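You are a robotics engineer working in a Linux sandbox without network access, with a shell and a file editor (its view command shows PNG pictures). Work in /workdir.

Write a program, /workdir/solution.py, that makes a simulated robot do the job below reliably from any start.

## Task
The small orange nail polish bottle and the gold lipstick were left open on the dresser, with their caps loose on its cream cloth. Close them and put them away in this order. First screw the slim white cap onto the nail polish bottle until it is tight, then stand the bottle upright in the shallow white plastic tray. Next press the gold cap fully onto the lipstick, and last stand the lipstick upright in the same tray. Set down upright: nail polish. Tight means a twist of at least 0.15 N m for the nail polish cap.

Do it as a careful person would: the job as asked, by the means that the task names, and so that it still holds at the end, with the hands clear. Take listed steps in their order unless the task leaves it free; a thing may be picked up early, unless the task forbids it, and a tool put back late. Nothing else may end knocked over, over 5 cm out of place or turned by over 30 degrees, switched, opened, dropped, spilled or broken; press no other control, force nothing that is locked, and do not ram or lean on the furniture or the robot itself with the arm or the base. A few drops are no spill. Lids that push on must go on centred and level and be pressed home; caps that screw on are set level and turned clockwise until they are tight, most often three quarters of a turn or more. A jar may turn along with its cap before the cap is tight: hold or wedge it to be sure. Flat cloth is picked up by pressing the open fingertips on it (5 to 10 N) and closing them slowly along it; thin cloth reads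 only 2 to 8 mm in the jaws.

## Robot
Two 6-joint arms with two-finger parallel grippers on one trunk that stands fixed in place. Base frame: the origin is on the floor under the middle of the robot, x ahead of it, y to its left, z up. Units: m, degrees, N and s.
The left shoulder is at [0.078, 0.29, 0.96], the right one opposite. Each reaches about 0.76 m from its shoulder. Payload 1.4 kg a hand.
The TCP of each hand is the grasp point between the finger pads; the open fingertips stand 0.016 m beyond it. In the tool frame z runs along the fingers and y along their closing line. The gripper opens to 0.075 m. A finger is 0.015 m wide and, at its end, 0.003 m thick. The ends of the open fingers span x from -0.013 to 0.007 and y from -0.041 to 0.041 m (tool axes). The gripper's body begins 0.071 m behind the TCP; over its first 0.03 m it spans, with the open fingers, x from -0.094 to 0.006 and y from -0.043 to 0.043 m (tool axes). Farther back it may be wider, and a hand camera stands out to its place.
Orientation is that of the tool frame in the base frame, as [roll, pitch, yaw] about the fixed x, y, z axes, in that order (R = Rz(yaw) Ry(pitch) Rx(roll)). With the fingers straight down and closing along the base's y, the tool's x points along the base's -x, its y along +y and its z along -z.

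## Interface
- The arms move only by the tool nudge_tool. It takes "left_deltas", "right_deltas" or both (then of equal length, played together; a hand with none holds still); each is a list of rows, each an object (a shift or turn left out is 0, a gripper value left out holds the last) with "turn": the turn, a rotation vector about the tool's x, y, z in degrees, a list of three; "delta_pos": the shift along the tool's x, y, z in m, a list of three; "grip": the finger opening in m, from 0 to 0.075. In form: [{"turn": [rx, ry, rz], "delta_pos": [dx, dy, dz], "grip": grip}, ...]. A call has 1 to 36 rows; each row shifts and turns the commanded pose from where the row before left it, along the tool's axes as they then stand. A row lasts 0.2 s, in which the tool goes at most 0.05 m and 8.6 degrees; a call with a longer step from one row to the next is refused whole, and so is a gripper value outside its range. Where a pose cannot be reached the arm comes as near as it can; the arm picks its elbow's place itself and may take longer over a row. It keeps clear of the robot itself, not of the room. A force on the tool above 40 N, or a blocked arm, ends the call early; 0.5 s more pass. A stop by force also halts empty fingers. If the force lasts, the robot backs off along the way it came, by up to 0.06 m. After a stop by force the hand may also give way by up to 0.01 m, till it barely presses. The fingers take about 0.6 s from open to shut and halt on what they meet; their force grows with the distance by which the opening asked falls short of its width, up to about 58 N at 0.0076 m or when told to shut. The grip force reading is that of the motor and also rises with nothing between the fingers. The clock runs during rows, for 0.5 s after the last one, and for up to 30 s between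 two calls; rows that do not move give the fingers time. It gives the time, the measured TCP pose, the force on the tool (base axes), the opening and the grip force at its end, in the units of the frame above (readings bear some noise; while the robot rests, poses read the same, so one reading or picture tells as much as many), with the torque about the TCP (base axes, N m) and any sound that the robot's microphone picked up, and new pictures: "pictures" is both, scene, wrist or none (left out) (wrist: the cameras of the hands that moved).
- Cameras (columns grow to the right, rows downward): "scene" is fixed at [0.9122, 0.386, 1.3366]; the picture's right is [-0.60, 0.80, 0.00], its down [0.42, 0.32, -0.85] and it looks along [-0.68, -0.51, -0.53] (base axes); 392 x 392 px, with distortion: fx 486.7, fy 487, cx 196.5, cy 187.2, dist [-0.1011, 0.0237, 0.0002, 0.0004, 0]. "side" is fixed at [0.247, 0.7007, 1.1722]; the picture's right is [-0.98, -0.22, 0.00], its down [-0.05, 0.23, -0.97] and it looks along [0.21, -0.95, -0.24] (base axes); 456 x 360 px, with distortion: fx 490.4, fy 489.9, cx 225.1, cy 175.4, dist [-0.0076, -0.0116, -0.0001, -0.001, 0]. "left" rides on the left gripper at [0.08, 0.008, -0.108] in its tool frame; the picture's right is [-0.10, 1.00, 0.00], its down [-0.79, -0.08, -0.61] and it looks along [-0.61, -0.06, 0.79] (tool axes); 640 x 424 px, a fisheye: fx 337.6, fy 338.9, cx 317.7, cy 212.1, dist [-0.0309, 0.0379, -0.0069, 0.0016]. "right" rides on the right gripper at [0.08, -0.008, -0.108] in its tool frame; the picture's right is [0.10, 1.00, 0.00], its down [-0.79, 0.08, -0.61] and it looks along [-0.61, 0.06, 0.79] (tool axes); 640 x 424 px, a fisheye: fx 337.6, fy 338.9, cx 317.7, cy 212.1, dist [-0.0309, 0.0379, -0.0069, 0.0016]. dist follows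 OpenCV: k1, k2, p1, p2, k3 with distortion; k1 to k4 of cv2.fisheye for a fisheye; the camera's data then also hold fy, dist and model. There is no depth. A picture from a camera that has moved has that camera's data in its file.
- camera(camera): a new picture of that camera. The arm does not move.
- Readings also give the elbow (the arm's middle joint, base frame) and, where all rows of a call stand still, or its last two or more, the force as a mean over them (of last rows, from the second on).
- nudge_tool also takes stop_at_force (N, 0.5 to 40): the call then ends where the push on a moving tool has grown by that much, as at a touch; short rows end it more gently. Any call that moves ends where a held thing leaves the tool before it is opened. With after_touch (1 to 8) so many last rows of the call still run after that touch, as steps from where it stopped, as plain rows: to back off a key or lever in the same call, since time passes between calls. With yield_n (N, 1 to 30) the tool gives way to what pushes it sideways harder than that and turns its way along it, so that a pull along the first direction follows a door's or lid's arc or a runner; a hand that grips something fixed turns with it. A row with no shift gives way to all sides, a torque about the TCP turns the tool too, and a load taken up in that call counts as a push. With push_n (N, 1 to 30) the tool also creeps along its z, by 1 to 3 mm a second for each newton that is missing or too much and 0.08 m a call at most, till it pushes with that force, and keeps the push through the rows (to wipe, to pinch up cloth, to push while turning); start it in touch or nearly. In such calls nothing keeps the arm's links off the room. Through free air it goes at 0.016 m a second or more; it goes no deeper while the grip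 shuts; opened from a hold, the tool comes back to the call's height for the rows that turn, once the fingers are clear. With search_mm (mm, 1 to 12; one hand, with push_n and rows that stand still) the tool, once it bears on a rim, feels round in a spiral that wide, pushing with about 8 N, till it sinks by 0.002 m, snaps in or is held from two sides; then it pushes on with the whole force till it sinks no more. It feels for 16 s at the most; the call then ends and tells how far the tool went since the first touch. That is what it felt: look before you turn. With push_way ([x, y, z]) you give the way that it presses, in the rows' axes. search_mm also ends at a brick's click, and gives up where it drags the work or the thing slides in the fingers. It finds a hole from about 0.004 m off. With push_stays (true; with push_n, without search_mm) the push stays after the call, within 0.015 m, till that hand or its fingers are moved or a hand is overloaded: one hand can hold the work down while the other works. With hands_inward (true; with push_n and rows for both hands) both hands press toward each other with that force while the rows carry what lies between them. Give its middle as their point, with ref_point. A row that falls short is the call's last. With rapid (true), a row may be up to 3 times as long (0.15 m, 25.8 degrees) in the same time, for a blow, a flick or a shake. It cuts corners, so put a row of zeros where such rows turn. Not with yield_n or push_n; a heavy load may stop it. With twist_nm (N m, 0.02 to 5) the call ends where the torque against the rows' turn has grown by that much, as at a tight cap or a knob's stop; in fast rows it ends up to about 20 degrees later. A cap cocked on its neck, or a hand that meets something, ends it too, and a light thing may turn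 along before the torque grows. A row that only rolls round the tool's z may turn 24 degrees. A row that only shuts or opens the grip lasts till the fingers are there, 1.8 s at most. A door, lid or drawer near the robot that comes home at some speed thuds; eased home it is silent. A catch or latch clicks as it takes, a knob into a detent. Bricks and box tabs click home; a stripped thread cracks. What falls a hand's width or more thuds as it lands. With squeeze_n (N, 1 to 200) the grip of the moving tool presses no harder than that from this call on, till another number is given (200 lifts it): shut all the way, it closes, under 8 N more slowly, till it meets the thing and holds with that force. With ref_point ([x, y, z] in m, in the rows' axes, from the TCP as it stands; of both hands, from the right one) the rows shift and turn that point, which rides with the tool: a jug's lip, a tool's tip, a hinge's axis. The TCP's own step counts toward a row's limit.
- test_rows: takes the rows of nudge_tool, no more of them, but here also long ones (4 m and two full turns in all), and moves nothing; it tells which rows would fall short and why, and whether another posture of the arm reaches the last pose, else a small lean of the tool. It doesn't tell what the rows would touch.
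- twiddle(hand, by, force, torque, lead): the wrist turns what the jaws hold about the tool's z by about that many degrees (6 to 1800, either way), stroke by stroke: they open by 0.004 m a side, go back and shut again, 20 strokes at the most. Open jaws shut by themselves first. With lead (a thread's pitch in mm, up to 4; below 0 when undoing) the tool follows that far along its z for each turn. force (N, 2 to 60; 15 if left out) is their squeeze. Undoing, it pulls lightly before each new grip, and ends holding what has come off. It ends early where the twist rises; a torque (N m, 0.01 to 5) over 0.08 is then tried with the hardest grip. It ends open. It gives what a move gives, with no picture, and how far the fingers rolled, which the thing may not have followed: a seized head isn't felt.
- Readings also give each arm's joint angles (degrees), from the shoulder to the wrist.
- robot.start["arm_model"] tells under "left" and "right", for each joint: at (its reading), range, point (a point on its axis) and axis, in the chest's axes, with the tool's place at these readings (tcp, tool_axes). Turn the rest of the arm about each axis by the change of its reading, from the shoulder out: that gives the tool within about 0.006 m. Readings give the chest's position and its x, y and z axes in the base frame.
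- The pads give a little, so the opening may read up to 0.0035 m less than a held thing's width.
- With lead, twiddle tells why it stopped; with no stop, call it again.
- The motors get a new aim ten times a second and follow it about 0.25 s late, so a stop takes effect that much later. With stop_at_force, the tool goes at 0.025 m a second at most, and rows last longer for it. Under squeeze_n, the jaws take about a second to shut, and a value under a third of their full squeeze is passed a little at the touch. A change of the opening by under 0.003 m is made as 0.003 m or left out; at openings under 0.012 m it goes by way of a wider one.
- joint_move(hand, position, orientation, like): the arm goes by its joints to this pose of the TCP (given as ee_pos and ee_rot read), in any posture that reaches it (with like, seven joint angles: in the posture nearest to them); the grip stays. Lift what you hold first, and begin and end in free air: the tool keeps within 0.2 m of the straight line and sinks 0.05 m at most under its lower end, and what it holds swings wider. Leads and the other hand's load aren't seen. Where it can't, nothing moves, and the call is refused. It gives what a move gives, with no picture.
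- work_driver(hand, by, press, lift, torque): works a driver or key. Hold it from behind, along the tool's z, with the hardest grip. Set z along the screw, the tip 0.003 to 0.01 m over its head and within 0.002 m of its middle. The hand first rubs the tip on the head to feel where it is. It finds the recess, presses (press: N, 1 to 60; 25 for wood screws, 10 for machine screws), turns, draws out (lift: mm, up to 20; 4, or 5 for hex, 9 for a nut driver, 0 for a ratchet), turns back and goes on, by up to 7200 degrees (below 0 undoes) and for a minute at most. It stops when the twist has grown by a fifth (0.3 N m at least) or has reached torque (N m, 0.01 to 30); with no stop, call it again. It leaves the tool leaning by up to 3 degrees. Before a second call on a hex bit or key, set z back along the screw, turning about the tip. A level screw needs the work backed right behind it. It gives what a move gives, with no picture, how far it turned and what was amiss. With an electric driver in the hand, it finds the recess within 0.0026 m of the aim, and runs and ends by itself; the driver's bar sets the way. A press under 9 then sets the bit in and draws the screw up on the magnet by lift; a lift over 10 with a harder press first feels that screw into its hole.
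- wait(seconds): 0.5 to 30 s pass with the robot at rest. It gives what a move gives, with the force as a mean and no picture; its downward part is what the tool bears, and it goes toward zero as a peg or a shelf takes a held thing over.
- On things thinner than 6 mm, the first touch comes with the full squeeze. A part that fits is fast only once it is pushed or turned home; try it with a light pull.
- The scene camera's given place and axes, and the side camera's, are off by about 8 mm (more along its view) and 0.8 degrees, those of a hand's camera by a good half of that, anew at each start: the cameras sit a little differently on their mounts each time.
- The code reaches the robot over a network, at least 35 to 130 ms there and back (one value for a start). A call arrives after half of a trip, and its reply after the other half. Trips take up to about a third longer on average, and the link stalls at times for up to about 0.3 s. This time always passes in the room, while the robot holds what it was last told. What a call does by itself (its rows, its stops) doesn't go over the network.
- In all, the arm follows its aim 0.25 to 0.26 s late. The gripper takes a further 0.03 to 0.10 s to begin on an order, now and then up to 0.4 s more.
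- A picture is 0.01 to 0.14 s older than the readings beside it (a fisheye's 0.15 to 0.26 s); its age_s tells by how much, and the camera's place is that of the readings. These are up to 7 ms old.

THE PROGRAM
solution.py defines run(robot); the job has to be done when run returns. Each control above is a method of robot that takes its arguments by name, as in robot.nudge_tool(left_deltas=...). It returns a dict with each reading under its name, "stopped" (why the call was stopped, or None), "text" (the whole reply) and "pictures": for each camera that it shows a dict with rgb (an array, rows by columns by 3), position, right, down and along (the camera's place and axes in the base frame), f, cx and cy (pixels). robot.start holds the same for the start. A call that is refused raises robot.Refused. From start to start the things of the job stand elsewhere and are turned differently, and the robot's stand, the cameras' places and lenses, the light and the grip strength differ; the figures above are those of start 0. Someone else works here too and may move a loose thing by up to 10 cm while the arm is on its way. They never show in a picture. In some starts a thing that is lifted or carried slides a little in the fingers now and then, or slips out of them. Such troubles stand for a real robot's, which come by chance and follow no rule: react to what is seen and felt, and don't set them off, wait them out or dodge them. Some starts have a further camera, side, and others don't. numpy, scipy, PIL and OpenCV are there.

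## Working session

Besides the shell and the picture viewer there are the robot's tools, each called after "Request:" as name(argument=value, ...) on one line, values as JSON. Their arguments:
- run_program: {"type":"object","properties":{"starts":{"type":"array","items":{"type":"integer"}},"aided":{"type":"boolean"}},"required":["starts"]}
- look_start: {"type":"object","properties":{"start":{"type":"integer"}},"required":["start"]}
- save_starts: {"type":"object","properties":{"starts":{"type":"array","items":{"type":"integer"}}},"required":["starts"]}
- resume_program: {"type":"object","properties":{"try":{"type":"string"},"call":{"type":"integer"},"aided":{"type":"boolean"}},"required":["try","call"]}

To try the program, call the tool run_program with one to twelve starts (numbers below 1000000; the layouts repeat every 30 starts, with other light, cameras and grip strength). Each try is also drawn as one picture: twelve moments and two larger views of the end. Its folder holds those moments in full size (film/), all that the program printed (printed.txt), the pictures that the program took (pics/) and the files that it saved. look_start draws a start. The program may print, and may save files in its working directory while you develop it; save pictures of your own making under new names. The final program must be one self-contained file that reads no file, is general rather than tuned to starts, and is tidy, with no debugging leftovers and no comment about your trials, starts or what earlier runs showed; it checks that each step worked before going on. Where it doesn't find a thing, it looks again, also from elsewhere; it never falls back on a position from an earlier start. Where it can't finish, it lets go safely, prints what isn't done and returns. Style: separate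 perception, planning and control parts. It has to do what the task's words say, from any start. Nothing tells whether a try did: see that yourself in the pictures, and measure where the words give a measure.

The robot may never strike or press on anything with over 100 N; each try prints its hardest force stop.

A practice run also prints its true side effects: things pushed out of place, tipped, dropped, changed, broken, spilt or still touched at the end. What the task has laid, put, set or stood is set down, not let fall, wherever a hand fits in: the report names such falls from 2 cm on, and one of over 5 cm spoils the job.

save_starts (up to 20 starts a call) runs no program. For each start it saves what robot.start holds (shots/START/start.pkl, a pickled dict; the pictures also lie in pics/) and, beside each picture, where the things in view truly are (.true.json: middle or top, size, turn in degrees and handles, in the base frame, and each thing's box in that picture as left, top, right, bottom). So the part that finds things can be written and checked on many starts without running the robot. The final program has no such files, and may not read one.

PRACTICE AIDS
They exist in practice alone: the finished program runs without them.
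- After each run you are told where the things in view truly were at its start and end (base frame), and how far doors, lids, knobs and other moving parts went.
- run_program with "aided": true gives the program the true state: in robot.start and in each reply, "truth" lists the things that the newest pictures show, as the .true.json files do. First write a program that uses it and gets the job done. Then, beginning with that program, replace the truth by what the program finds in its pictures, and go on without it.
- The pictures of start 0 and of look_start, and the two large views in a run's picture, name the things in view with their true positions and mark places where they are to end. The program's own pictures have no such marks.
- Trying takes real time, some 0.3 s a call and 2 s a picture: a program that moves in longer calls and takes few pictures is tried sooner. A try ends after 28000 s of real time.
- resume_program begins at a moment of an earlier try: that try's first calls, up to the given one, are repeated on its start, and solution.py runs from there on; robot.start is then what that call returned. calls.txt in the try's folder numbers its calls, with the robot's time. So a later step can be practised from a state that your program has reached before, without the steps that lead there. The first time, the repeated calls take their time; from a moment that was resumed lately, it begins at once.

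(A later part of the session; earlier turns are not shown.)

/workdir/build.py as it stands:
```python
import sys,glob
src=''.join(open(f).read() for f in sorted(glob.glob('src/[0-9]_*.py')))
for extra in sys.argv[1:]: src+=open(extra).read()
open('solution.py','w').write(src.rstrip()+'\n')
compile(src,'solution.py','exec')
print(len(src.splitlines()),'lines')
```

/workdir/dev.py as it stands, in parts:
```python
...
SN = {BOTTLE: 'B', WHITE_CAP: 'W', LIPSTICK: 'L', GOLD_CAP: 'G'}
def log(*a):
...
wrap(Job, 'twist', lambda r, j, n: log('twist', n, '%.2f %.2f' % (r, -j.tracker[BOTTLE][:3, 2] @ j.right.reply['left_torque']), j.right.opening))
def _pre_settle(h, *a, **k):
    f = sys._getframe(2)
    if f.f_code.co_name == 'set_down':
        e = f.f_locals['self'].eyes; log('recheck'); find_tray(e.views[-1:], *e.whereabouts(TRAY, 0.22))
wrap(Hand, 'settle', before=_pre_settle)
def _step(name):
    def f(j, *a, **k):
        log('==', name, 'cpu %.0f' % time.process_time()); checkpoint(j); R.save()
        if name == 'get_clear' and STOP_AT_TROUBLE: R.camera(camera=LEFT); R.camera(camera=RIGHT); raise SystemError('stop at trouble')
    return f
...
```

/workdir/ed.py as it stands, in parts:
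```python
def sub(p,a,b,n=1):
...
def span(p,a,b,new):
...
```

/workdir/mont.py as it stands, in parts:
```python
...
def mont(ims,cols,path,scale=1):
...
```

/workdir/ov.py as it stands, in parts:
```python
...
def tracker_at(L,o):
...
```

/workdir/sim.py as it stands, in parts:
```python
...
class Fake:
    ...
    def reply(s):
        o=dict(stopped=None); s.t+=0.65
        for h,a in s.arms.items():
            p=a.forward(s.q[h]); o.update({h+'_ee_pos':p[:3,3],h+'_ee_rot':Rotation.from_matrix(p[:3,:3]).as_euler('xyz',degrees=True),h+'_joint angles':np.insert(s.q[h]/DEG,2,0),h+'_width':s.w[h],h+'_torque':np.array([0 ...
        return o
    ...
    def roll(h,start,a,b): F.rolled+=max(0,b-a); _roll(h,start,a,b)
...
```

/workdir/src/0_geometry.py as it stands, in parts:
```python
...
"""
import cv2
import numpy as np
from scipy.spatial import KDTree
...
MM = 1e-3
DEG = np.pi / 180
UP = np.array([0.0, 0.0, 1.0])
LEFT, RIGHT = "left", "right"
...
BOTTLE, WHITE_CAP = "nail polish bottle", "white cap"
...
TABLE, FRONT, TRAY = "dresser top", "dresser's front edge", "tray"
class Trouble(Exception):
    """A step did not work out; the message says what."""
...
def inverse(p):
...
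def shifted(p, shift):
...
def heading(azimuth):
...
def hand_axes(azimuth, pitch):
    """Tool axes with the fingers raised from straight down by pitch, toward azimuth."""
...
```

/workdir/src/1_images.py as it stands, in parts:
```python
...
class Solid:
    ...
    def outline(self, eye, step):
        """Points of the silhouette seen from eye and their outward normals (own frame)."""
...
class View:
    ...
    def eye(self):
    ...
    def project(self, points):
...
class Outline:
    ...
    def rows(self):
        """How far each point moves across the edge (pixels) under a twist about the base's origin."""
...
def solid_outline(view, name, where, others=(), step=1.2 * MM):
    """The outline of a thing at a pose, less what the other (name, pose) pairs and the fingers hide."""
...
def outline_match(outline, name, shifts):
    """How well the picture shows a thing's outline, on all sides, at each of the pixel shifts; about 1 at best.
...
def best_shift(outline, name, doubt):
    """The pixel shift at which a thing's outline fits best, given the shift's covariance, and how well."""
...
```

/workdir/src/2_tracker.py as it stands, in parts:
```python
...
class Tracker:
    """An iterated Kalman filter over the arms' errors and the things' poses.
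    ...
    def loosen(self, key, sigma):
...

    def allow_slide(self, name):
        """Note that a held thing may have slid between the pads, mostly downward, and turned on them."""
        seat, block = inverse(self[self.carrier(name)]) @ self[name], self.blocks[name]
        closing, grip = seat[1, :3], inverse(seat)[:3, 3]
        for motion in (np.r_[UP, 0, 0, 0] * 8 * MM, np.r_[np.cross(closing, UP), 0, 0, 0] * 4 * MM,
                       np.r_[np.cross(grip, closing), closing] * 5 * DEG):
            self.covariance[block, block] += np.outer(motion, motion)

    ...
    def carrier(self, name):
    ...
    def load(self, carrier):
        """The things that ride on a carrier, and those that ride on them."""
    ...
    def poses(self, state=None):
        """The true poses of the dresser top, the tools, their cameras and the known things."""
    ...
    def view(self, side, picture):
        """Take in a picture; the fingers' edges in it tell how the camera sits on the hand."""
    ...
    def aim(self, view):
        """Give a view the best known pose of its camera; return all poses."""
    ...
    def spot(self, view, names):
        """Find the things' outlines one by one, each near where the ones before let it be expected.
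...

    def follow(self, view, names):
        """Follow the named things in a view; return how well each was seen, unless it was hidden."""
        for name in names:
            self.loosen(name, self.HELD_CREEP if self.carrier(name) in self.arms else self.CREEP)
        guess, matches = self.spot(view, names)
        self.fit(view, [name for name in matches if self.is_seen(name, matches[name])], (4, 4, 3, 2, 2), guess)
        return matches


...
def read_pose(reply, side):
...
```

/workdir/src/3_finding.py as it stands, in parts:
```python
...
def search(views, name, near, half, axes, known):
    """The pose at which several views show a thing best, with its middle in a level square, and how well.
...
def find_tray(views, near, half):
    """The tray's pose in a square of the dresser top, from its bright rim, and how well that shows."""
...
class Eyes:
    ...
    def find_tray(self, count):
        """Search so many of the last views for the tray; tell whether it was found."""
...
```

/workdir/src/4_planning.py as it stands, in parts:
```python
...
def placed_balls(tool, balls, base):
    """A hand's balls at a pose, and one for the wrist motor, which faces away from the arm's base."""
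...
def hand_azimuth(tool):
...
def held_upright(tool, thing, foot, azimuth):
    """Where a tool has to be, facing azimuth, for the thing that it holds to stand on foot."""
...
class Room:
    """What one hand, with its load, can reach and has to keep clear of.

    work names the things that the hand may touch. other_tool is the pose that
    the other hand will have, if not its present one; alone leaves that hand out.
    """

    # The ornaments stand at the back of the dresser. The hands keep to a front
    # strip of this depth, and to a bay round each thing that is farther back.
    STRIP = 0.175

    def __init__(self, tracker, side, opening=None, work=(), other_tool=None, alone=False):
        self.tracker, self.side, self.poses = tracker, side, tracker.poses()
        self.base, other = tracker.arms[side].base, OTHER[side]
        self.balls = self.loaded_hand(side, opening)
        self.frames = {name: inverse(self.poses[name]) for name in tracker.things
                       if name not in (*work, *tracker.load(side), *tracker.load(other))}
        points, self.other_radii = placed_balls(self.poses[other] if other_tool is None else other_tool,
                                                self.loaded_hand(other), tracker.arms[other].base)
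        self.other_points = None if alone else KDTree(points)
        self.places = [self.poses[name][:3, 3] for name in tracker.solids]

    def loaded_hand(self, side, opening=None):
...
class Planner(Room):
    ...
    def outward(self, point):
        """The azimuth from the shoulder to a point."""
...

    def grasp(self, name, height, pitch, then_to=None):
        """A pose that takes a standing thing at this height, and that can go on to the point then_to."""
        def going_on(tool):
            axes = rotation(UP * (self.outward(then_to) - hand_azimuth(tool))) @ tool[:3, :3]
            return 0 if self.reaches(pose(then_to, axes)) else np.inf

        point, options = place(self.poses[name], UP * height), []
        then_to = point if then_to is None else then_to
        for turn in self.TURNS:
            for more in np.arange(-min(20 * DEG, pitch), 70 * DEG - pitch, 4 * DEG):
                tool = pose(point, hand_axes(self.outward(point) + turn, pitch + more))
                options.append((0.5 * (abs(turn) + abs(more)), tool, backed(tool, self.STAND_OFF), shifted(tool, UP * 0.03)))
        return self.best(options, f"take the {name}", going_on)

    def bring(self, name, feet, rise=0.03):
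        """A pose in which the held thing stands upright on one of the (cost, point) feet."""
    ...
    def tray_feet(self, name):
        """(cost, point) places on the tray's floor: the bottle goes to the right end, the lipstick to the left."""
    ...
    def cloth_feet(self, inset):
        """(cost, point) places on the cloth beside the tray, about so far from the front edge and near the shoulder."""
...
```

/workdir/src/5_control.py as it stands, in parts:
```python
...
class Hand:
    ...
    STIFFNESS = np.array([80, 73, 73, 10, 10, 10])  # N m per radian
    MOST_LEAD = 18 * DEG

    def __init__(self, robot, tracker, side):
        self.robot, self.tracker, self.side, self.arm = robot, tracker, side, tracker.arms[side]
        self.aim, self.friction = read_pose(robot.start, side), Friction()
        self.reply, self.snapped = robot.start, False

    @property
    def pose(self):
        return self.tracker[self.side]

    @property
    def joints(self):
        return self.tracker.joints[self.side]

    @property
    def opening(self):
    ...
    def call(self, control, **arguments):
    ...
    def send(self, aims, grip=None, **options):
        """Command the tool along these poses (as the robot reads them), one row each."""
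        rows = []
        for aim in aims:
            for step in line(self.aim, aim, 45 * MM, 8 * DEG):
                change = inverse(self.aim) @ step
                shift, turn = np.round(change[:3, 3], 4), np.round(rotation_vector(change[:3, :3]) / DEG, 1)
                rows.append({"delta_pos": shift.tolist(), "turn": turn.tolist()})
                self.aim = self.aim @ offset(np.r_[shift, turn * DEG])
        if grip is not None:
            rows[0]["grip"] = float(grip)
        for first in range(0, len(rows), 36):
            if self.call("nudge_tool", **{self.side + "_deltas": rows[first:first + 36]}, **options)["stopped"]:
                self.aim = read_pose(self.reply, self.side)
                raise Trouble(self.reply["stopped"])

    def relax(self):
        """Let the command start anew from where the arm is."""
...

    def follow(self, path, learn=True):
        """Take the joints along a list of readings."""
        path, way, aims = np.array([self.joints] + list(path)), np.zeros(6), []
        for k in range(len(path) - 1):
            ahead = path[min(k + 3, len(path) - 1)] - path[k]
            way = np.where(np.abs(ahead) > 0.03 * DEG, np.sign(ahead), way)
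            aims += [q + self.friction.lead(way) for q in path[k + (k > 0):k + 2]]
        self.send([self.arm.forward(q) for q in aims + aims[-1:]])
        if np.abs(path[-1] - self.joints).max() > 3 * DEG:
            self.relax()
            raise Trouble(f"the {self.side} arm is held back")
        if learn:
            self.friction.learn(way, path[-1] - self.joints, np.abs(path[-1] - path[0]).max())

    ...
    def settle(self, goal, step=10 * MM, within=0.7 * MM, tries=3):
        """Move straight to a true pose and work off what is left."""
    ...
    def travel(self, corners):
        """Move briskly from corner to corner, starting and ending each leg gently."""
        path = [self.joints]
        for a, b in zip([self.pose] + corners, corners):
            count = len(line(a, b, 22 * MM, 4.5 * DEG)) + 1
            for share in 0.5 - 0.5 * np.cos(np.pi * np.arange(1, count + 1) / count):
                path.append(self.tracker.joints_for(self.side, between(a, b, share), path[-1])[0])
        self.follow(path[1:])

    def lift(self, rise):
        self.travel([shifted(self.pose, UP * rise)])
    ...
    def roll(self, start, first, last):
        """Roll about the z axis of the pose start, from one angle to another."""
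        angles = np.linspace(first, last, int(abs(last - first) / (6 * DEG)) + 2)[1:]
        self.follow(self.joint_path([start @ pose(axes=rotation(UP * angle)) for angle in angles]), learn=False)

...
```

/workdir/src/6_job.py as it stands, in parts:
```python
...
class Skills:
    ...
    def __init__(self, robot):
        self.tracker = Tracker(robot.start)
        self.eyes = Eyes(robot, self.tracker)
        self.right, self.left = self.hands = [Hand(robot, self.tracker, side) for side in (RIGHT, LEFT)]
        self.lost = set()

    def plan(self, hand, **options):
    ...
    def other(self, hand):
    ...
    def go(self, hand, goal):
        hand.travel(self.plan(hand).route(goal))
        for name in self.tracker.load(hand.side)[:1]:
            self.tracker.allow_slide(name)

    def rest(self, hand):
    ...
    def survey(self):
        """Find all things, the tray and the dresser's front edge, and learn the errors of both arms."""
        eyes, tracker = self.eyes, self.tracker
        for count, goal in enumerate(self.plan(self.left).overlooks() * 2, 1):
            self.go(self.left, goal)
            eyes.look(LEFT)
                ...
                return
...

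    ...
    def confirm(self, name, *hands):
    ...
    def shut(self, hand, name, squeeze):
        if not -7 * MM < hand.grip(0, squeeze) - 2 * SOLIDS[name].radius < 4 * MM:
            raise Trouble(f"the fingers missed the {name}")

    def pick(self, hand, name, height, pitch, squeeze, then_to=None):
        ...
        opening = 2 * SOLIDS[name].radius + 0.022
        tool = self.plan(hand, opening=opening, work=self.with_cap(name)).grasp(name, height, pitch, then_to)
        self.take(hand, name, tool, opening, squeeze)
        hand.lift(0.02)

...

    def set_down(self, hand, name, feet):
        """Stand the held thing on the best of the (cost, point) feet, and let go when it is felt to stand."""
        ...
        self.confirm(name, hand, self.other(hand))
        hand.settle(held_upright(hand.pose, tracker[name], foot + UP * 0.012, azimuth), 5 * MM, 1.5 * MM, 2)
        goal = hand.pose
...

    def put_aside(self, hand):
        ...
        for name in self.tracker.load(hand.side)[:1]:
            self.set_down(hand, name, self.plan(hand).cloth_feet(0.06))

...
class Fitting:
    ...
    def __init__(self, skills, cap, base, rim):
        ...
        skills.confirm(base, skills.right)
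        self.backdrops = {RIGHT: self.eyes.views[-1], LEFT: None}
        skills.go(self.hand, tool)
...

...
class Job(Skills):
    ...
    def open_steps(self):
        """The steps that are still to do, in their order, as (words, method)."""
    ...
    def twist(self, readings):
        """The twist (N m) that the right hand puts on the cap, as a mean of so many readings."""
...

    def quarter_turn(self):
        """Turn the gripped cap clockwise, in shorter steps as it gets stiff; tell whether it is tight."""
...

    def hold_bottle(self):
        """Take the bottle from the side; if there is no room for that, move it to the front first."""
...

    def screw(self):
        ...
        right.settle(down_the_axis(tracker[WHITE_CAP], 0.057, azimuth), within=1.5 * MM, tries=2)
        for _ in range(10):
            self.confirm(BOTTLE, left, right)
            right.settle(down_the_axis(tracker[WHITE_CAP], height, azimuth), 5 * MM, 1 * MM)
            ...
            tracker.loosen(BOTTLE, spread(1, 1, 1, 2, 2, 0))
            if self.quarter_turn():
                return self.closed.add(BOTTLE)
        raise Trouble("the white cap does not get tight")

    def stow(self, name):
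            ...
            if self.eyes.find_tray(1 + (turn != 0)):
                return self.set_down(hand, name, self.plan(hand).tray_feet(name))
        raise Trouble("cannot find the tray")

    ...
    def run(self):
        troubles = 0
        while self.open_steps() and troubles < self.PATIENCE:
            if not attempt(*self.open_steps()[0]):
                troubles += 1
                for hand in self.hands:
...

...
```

View /workdir/pics/a.png

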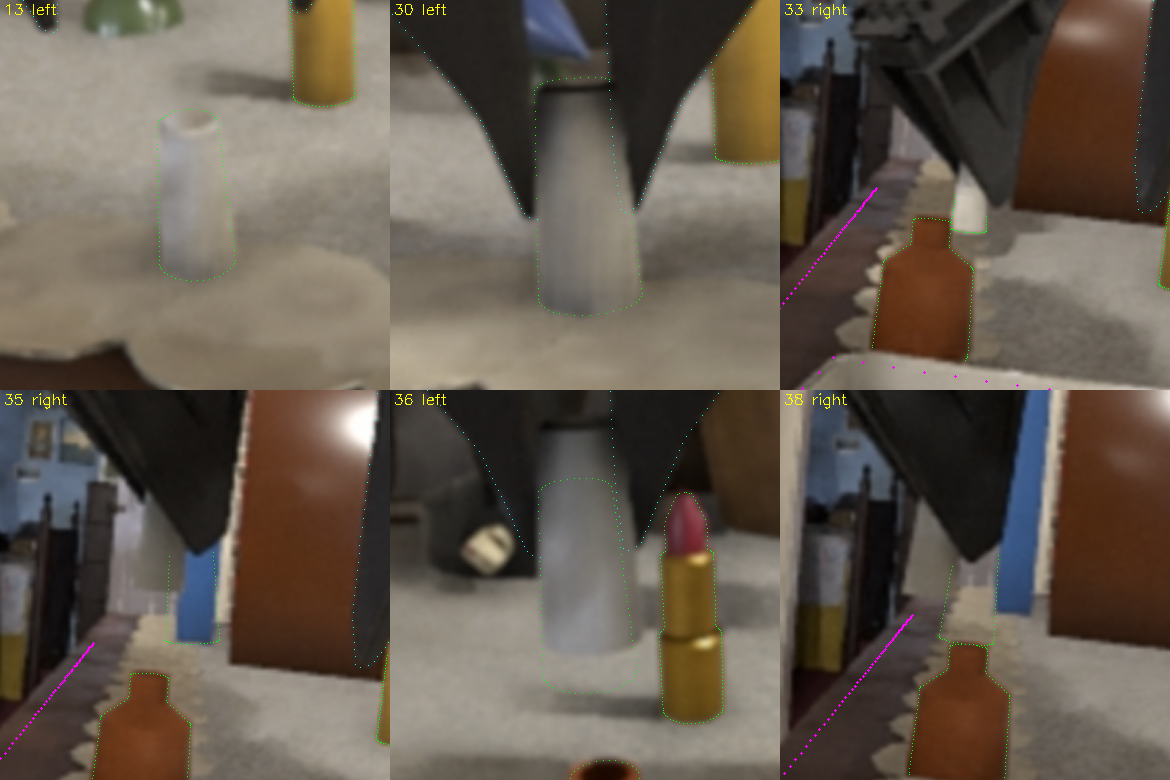

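```bash
cd /workdir && python3 - <<'E'
from ov import *
L=load('026_start0'); by={l[0]:l for l in L}; ims=[]
for n in (13,22):
    o=by[n][3]; (h,p),=o['pictures'].items(); T=tracker_at(L,o); v=T.view(h,p); m=T.follow(v,T.solids); print(m[WHITE_CAP])
    ol,sh=T.outline(v,WHITE_CAP,T.aim(v),2*MM); t=np.arange(-3,4); S=np.stack(np.meshgrid(t,t),-1).reshape(-1,2).astype(float)
    print(outline_match(ol,WHITE_CAP,S).reshape(7,7))
    c=ol.pixels.mean(0).astype(int); sl=np.s_[c[1]-45:c[1]+45,c[0]-35:c[0]+35]
    for im in (v.rgb,np.dstack([v.paints['white']*255]*3),np.dstack([v.paints['pale']*255]*3)):
        ims.append(cv2.resize(np.clip(im[sl][::-1,::-1],0,255).astype(np.uint8),None,fx=2.5,fy=2.5))
mont(ims,6,'pics/a.png')
E
```

```text
0.32793650524210655
[[0.2  0.26 0.27 0.24 0.2  0.2  0.2 ]
 [0.19 0.27 0.29 0.27 0.22 0.21 0.22]
 [0.2  0.3  0.33 0.3  0.24 0.21 0.22]
 [0.18 0.29 0.33 0.31 0.24 0.21 0.23]
 [0.15 0.26 0.3  0.29 0.23 0.2  0.23]
 [0.11 0.23 0.28 0.27 0.22 0.19 0.21]
 [0.1  0.22 0.27 0.26 0.21 0.17 0.19]]
1.029959380102331
[[0.66 0.87 0.94 0.96 0.9  0.7  0.53]
 [0.63 0.87 0.95 0.98 0.94 0.76 0.55]
 [0.64 0.89 0.99 1.03 0.99 0.82 0.58]
 [0.64 0.9  1.   1.04 1.01 0.84 0.59]
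 [0.58 0.87 0.98 1.02 0.99 0.83 0.57]
 [0.47 0.79 0.92 0.95 0.92 0.79 0.54]
 [0.33 0.64 0.79 0.83 0.81 0.71 0.49]]
```

View /workdir/pics/a.png

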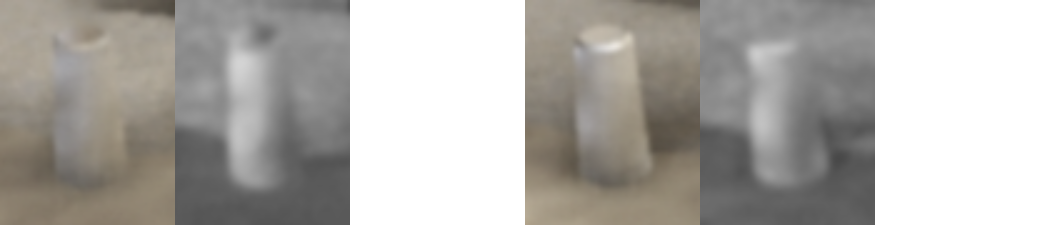

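```bash
cd /workdir && ls runs | tail -8
```

```text
025_start3
025_start7
026_start0
026_start1
026_start104
026_start115
026_start13
026_start7
```

```bash
cd /workdir && export OMP_NUM_THREADS=1 && cat > a14.py <<'E'
from ov import *
rng=np.random.default_rng(0); F=[];Tr=[]
for r in sorted(glob.glob('runs/02[56]*')):
    L=load(r[5:]); k=0; row=[]
    for n,name,kw,o in L[:45]:
        if 'tracker' in o and 'left' in o['pictures']:
            T=tracker_at(L,o)
            if WHITE_CAP not in T.things or T.carrier(WHITE_CAP)!=TABLE or np.linalg.norm(T[LEFT][:3,3]-T[WHITE_CAP][:3,3])>0.11 or k>1: continue
            k+=1; v=T.view(LEFT,o['pictures'][LEFT]); m=T.follow(v,T.solids); row.append(m.get(WHITE_CAP,-1)); W=T[WHITE_CAP]
            for _ in range(25):
                w=shifted(W,heading(rng.uniform(0,6.28))*rng.uniform(0.02,0.05))
                if np.linalg.norm(v.project(w[:3,3])-v.project(W[:3,3]))<35: continue
                ol,sh=solid_outline(v,WHITE_CAP,w,(),2*MM)
                if sh>0.6: F.append(best_shift(ol,WHITE_CAP,np.eye(2)*40)[1])
    print(r[5:],np.round(row,2),end='; ')
print(len(F),np.percentile(F,[50,75,90,95,99]))
E
python3 a14.py
```

```text
025_start0 [0.63 0.48]; 025_start1 [1.01 0.88]; 025_start11 [1.25 0.86]; 025_start13 [0.86 0.6 ]; 025_start2 [1.18 0.73]; 025_start22 [1.01 0.85]; 025_start3 [1.08 0.73]; 025_start7 [0.84 0.77]; 026_start0 [0.33 0.36]; 026_start1 [0.92 0.83]; 026_start104 [1.02 0.84]; 026_start115 [0.91 0.66]; 026_start13 [0.86 0.69]; 026_start7 [0.84 0.76]; 531 [0.08 0.17 0.26 0.39 0.49]
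```

```bash
cd /workdir && python3 - <<'E'
from lg import *
import re
for r in sorted(glob.glob('runs/02[56]*')):
    L=load(r[5:],False); k=0
    for n,name,kw,o in L[1:]:
        m=re.search(r'.*out of reach.*',o['text'])
        if m and k<2 and r[5:] not in('026_start7','026_start104'): k+=1; print(r[5:],n,max(len(v) for v in kw.values() if isinstance(v,list)),m[0][:5],m[0][55:])
    print(r[9:],[ (n,o['heard']) for n,_,_,o in L if o.get('heard')],end=' ') if r[5:8]=='026' else 0
E
```

```text
025_start13 196 13 right an: row 10 (row 10: joint 4 at its end (1 is at the shoulder); short by 0.003 m and 1.0 degrees)
025_start13 197 18 left  n: row 7 (row 7: the arm would meet the other arm; short by 0.018 m and 5.0 degrees)
025_start2 5 13 left  n: row 12 (row 12: the arm would meet the other arm; short by 0.004 m and 1.0 degrees)
025_start2 197 14 right an: row 12 (row 12: joint 4 at its end (1 is at the shoulder); short by 0.004 m and 2.0 degrees)
025_start22 120 26 left  n: row 25 (row 25: the arm would meet the other arm; short by 0.006 m and 0.0 degrees)
025_start22 169 4 left  n: row 2 (row 2: the arm would meet the other arm; short by 0.007 m and 1.0 degrees)
025_start7 173 4 left  n: row 2 (row 2: the arm would meet the other arm; short by 0.01 m and 2.0 degrees)
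025_start7 174 4 left  n: row 1 (row 1: the arm would meet the other arm; short by 0.009 m and 2.0 degrees)
start0 [(330, 'snap')] start1 [] start104 [] start115 [(195, 'snap')] start13 [(197, 'snap')] start7 [(214, 'snap')] 
```

```bash
cd /workdir && python3 - <<'E'
from ed import *
span('c','''            if self.call("nudge_tool"''','    def follow','''            reply = self.call("nudge_tool", **{self.side + "_deltas": rows[first:first + 36]}, **options)
            if reply["stopped"] or "out of reach" in reply["text"]:
                self.aim, self.adrift = read_pose(reply, self.side), not reply["stopped"]
                raise Trouble(reply["stopped"] or f"the {self.side} arm is held back")

    def anchor(self):
        """If the robot has cut a command short, let the command start anew from where the arm is."""
        if self.adrift:
            position, angles, joints = (self.reply[self.side + key] for key in ("_ee_pos", "_ee_rot", "_joint angles"))
            aim = read_pose(self.reply, self.side)
            with suppress(Trouble):
                self.call("joint_move", hand=self.side, position=position, orientation=angles, like=joints)
                self.aim, self.adrift = aim, False

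''')
sub('g','import cv2\n','from contextlib import suppress\n\nimport cv2\n')
sub('c','self.reply, self.snapped = robot.start, False','self.reply, self.snapped, self.adrift = robot.start, False, False')
sub('c','def follow(self, path, learn=True):\n        """Take the joints along a list of readings."""','def follow(self, path, free=True):\n        """Take the joints along a list of readings; a move through free air has to arrive."""')
sub('c','''        if np.abs(path[-1] - self.joints).max() > 3 * DEG:
            self.relax()
            raise Trouble(f"the {self.side} arm is held back")
        if learn:''','''        if free:
            if np.abs(path[-1] - self.joints).max() > 3 * DEG:
                raise Trouble(f"the {self.side} hand has met something")''')
sub('c','learn=False','free=False')
sub('c','''        self.follow(path[1:])
''','''        self.follow(path[1:])
        self.anchor()
''')
sub('sim.py',"o=dict(stopped=None)","o=dict(stopped=None,text='')")
# planner: the other hand, now and later
sub('p','''other_tool is the pose that
    the other hand will have, if not its present one; alone leaves that hand out.''','''other_goal is a pose that
    the other hand is about to go to; alone leaves that hand out.''')
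sub('p','''        points, self.other_radii = placed_balls(self.poses[other] if other_tool is None else other_tool,
                                                self.loaded_hand(other), tracker.arms[other].base)
        self.other_points = None if alone else KDTree(points)
''','''        tools = [self.poses[other]] + ([] if other_goal is None else [other_goal])
        placed = [placed_balls(tool, self.loaded_hand(other), tracker.arms[other].base) for tool in tools]
        points, self.other_radii = map(np.concatenate, zip(*placed))
        self.other_points = None if alone else KDTree(points)
''')
sub('p','other_tool','other_goal',0); sub('j','other_tool','other_goal',0)
sub('p','''    def grasp(self, name, height, pitch, then_to=None):
        """A pose that takes a standing thing at this height, and that can go on to the point then_to."""''','''    def grasp(self, name, height, pitch, then_to=None, swerve=0):
        """A pose that takes a standing thing at this height, and that can go on to the point then_to."""''')
sub('p','''        for turn in self.TURNS:
            for more in np.arange(-min(20 * DEG, pitch), 70 * DEG - pitch, 4 * DEG):
                tool = pose(point, hand_axes(self.outward(point) + turn, pitch + more))''','''        for turn in self.TURNS:
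            for more in np.arange(-min(20 * DEG, pitch), 70 * DEG - pitch, 4 * DEG):
                tool = pose(point, hand_axes(self.outward(point) + swerve + turn, pitch + more))''')
sub('j','''.grasp(name, height, pitch, then_to)
''','''.grasp(
            name, height, pitch, then_to, swerve=[0, 15 * DEG, -15 * DEG][self.troubles % 3])
''')
sub('j','self.lost = set()','self.lost, self.troubles = set(), 0')
sub('j','''        troubles = 0
        while self.open_steps() and troubles <''','''        while self.open_steps() and self.troubles <''')
sub('j','                troubles += 1','                self.troubles += 1')
sub('j','''4 * MM:
            raise Trouble(f"the fingers missed''','''4 * MM:
            if self.tracker.carrier(name) == TABLE:
                self.lost.add(name)
            raise Trouble(f"the fingers missed''')
# slides
sub('j','''        for name in self.tracker.load(hand.side)[:1]:
            self.tracker.allow_slide(name)
''','')
span('t','    def allow_slide','    @property\n    def solids','')
sub('t','''    def follow(self, view, names):''','''    def check_grip(self, view, name):
        """Allow for a slide or turn of a held thing between the pads, if that fits the view clearly better."""
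        covariance, match = self.covariance.copy(), self.spot(view, [name])[1].get(name, 1)
        seat, block = inverse(self[self.carrier(name)]) @ self[name], self.blocks[name]
        closing, grip = seat[1, :3], inverse(seat)[:3, 3]
        for motion in (np.r_[UP, 0, 0, 0] * 8 * MM, np.r_[np.cross(closing, UP), 0, 0, 0] * 3 * MM,
                       np.r_[np.cross(grip, closing), closing] * 5 * DEG):
            self.covariance[block, block] += np.outer(motion, motion)
        if self.spot(view, [name])[1].get(name, 0) < max(match + 0.12, self.SEEN):
            self.covariance = covariance

    def follow(self, view, names):''')
sub('t','''            self.loosen(name, self.HELD_CREEP if self.carrier(name) in self.arms else self.CREEP)
''','''            held = self.carrier(name) in self.arms
            self.loosen(name, self.HELD_CREEP if held else self.CREEP)
            if held and (name != WHITE_CAP or self.carrier(name) == view.side):
                self.check_grip(view, name)
''')
sub('j','{RIGHT: self.eyes.views[-1], LEFT: None}','{LEFT: None, RIGHT: self.eyes.views[-1]}')
# twist steps
span('j','    def quarter_turn','    def hold_bottle','''    def quarter_turn(self, stiffness):
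        """Turn the gripped cap clockwise, in shorter steps as it gets stiff; return the twist that it took lately."""
        right, start, angle = self.right, self.right.pose, 0
        while angle < 80 * DEG:
            step = np.interp(stiffness, [0.09, 0.15, 0.22], [15, 5, 2]) * DEG
            right.roll(start, angle, angle + step)
            angle, stiffness = angle + step, max(self.twist(1), 0.9 * stiffness)
            if self.twist(1) > 0.85 * self.TIGHT and self.twist(5) > self.TIGHT:
                self.closed.add(BOTTLE)
                return stiffness
        right.grip(0.03)
        right.roll(start, angle, 0)
        return stiffness

''')
sub('j','''            if self.quarter_turn():
                return self.closed.add(BOTTLE)
''','''            stiffness = self.quarter_turn(stiffness)
            if BOTTLE in self.closed:
                return
''')
sub('j','''        for _ in range(10):
''','''        stiffness = 0.2
        for _ in range(10):
''')
# hover / set down
span('j','    def set_down','''        hand.settle(held_upright(hand.pose, tracker[name], foot + UP * 0.012''','''    def hover(self, hand, name, feet):
        """Bring the held thing over the best of the (cost, point) feet; return that point."""
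        tool = self.plan(hand).bring(name, feet, 0.04)
        foot = (tool @ inverse(hand.pose) @ self.tracker[name])[:3, 3]
        self.go(hand, shifted(tool, UP * 0.04))
        self.confirm(name, hand, self.other(hand))
        return foot

    def set_down(self, hand, name, foot):
        """Stand the held thing on a point below it, and let go when it is felt to stand."""
        tracker, azimuth = self.tracker, hand_azimuth(hand.pose)
''')
sub('j','self.set_down(hand, name, self.plan(hand).cloth_feet(0.06))','self.set_down(hand, name, self.hover(hand, name, self.plan(hand).cloth_feet(0.06)))')
sub('j','''                return self.set_down(hand, name, self.plan(hand).tray_feet(name))
        raise Trouble("cannot find the tray")''','''                foot, tray = self.hover(hand, name, self.plan(hand).tray_feet(name)), self.tracker[TRAY]
                self.eyes.find_tray(1)
                if np.linalg.norm((self.tracker[TRAY] - tray)[:3, 3]) < 0.01:
                    return self.set_down(hand, name, foot)
        raise Trouble("cannot find the tray")''')
span('dev.py','def _pre_settle','def _step','''_cg = Tracker.check_grip
def _check_grip(T, view, name):
    c = T.covariance.trace(); _cg(T, view, name)
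    if T.covariance.trace() > c * 1.00001: log('   SLID?', SN[name], view.side)
Tracker.check_grip = _check_grip
''')
E
export OMP_NUM_THREADS=1; (python3 sim.py 7 14 22 2 0 > /tmp/s1.txt 2>&1 &  python3 sim.py 1 13 25 26 15 > /tmp/s2.txt 2>&1; wait); cat /tmp/s1.txt /tmp/s2.txt | grep -v '^Done' | cut -c1-200; python3 build.py dev.py x.py
```

```text
7 t215 tray 13(cap_lipstick:rlook l(532 1 861 az-32 p52))
14 t217 
22 t216 tray 14(cap_lipstick:rlook l(537 31 861 az-29 p52))
2 t213 tray 12(cap_lipstick:rlook l(575 16 862 az-29 p52))
0 t210 
1 t212 
   screw:lhold hold the bottle (459 -6 817 az-90 p85) x163 in49 crowd 0.50 [ 5.8  8.5  0.4  0.7  6.2 13.2] 0.1s
13 t213 tray 9(screw:rlook l(459 -6 817 az-90 p85))
25 t206 flow 7(cap_lipstick:rlook l(527 -51 927 az-37 p53)) tray 12(cap_lipstick:rlook l(524 -49 862 az-37 p52))
26 t209 flow 3(survey:rlook r(317 -233 1024 az1 p1))
15 t215 
1940 lines
```

```bash
cd /workdir && python3 - <<'E'
from ed import *
sub('j',"step = np.interp(stiffness, [0.09, 0.15, 0.22], [15, 5, 2]) * DEG","step = min(np.interp(stiffness, [0.09, 0.15, 0.22], [15, 5, 2]) * DEG, 90 * DEG - angle)")
sub('j','''        eyes, tracker = self.eyes, self.tracker
        for count, goal''','''        eyes, tracker = self.eyes, self.tracker
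        self.rest(self.right)
        for count, goal''')
E
export OMP_NUM_THREADS=1; python3 sim.py 2 26; python3 build.py dev.py x.py
```

```text
Done.
2 t215 tray 12(cap_lipstick:rlook l(575 16 862 az-29 p52))
Done.
26 t210 flow 4(survey:rrest r(314 -234 1023 az1 p1))
1941 lines
```

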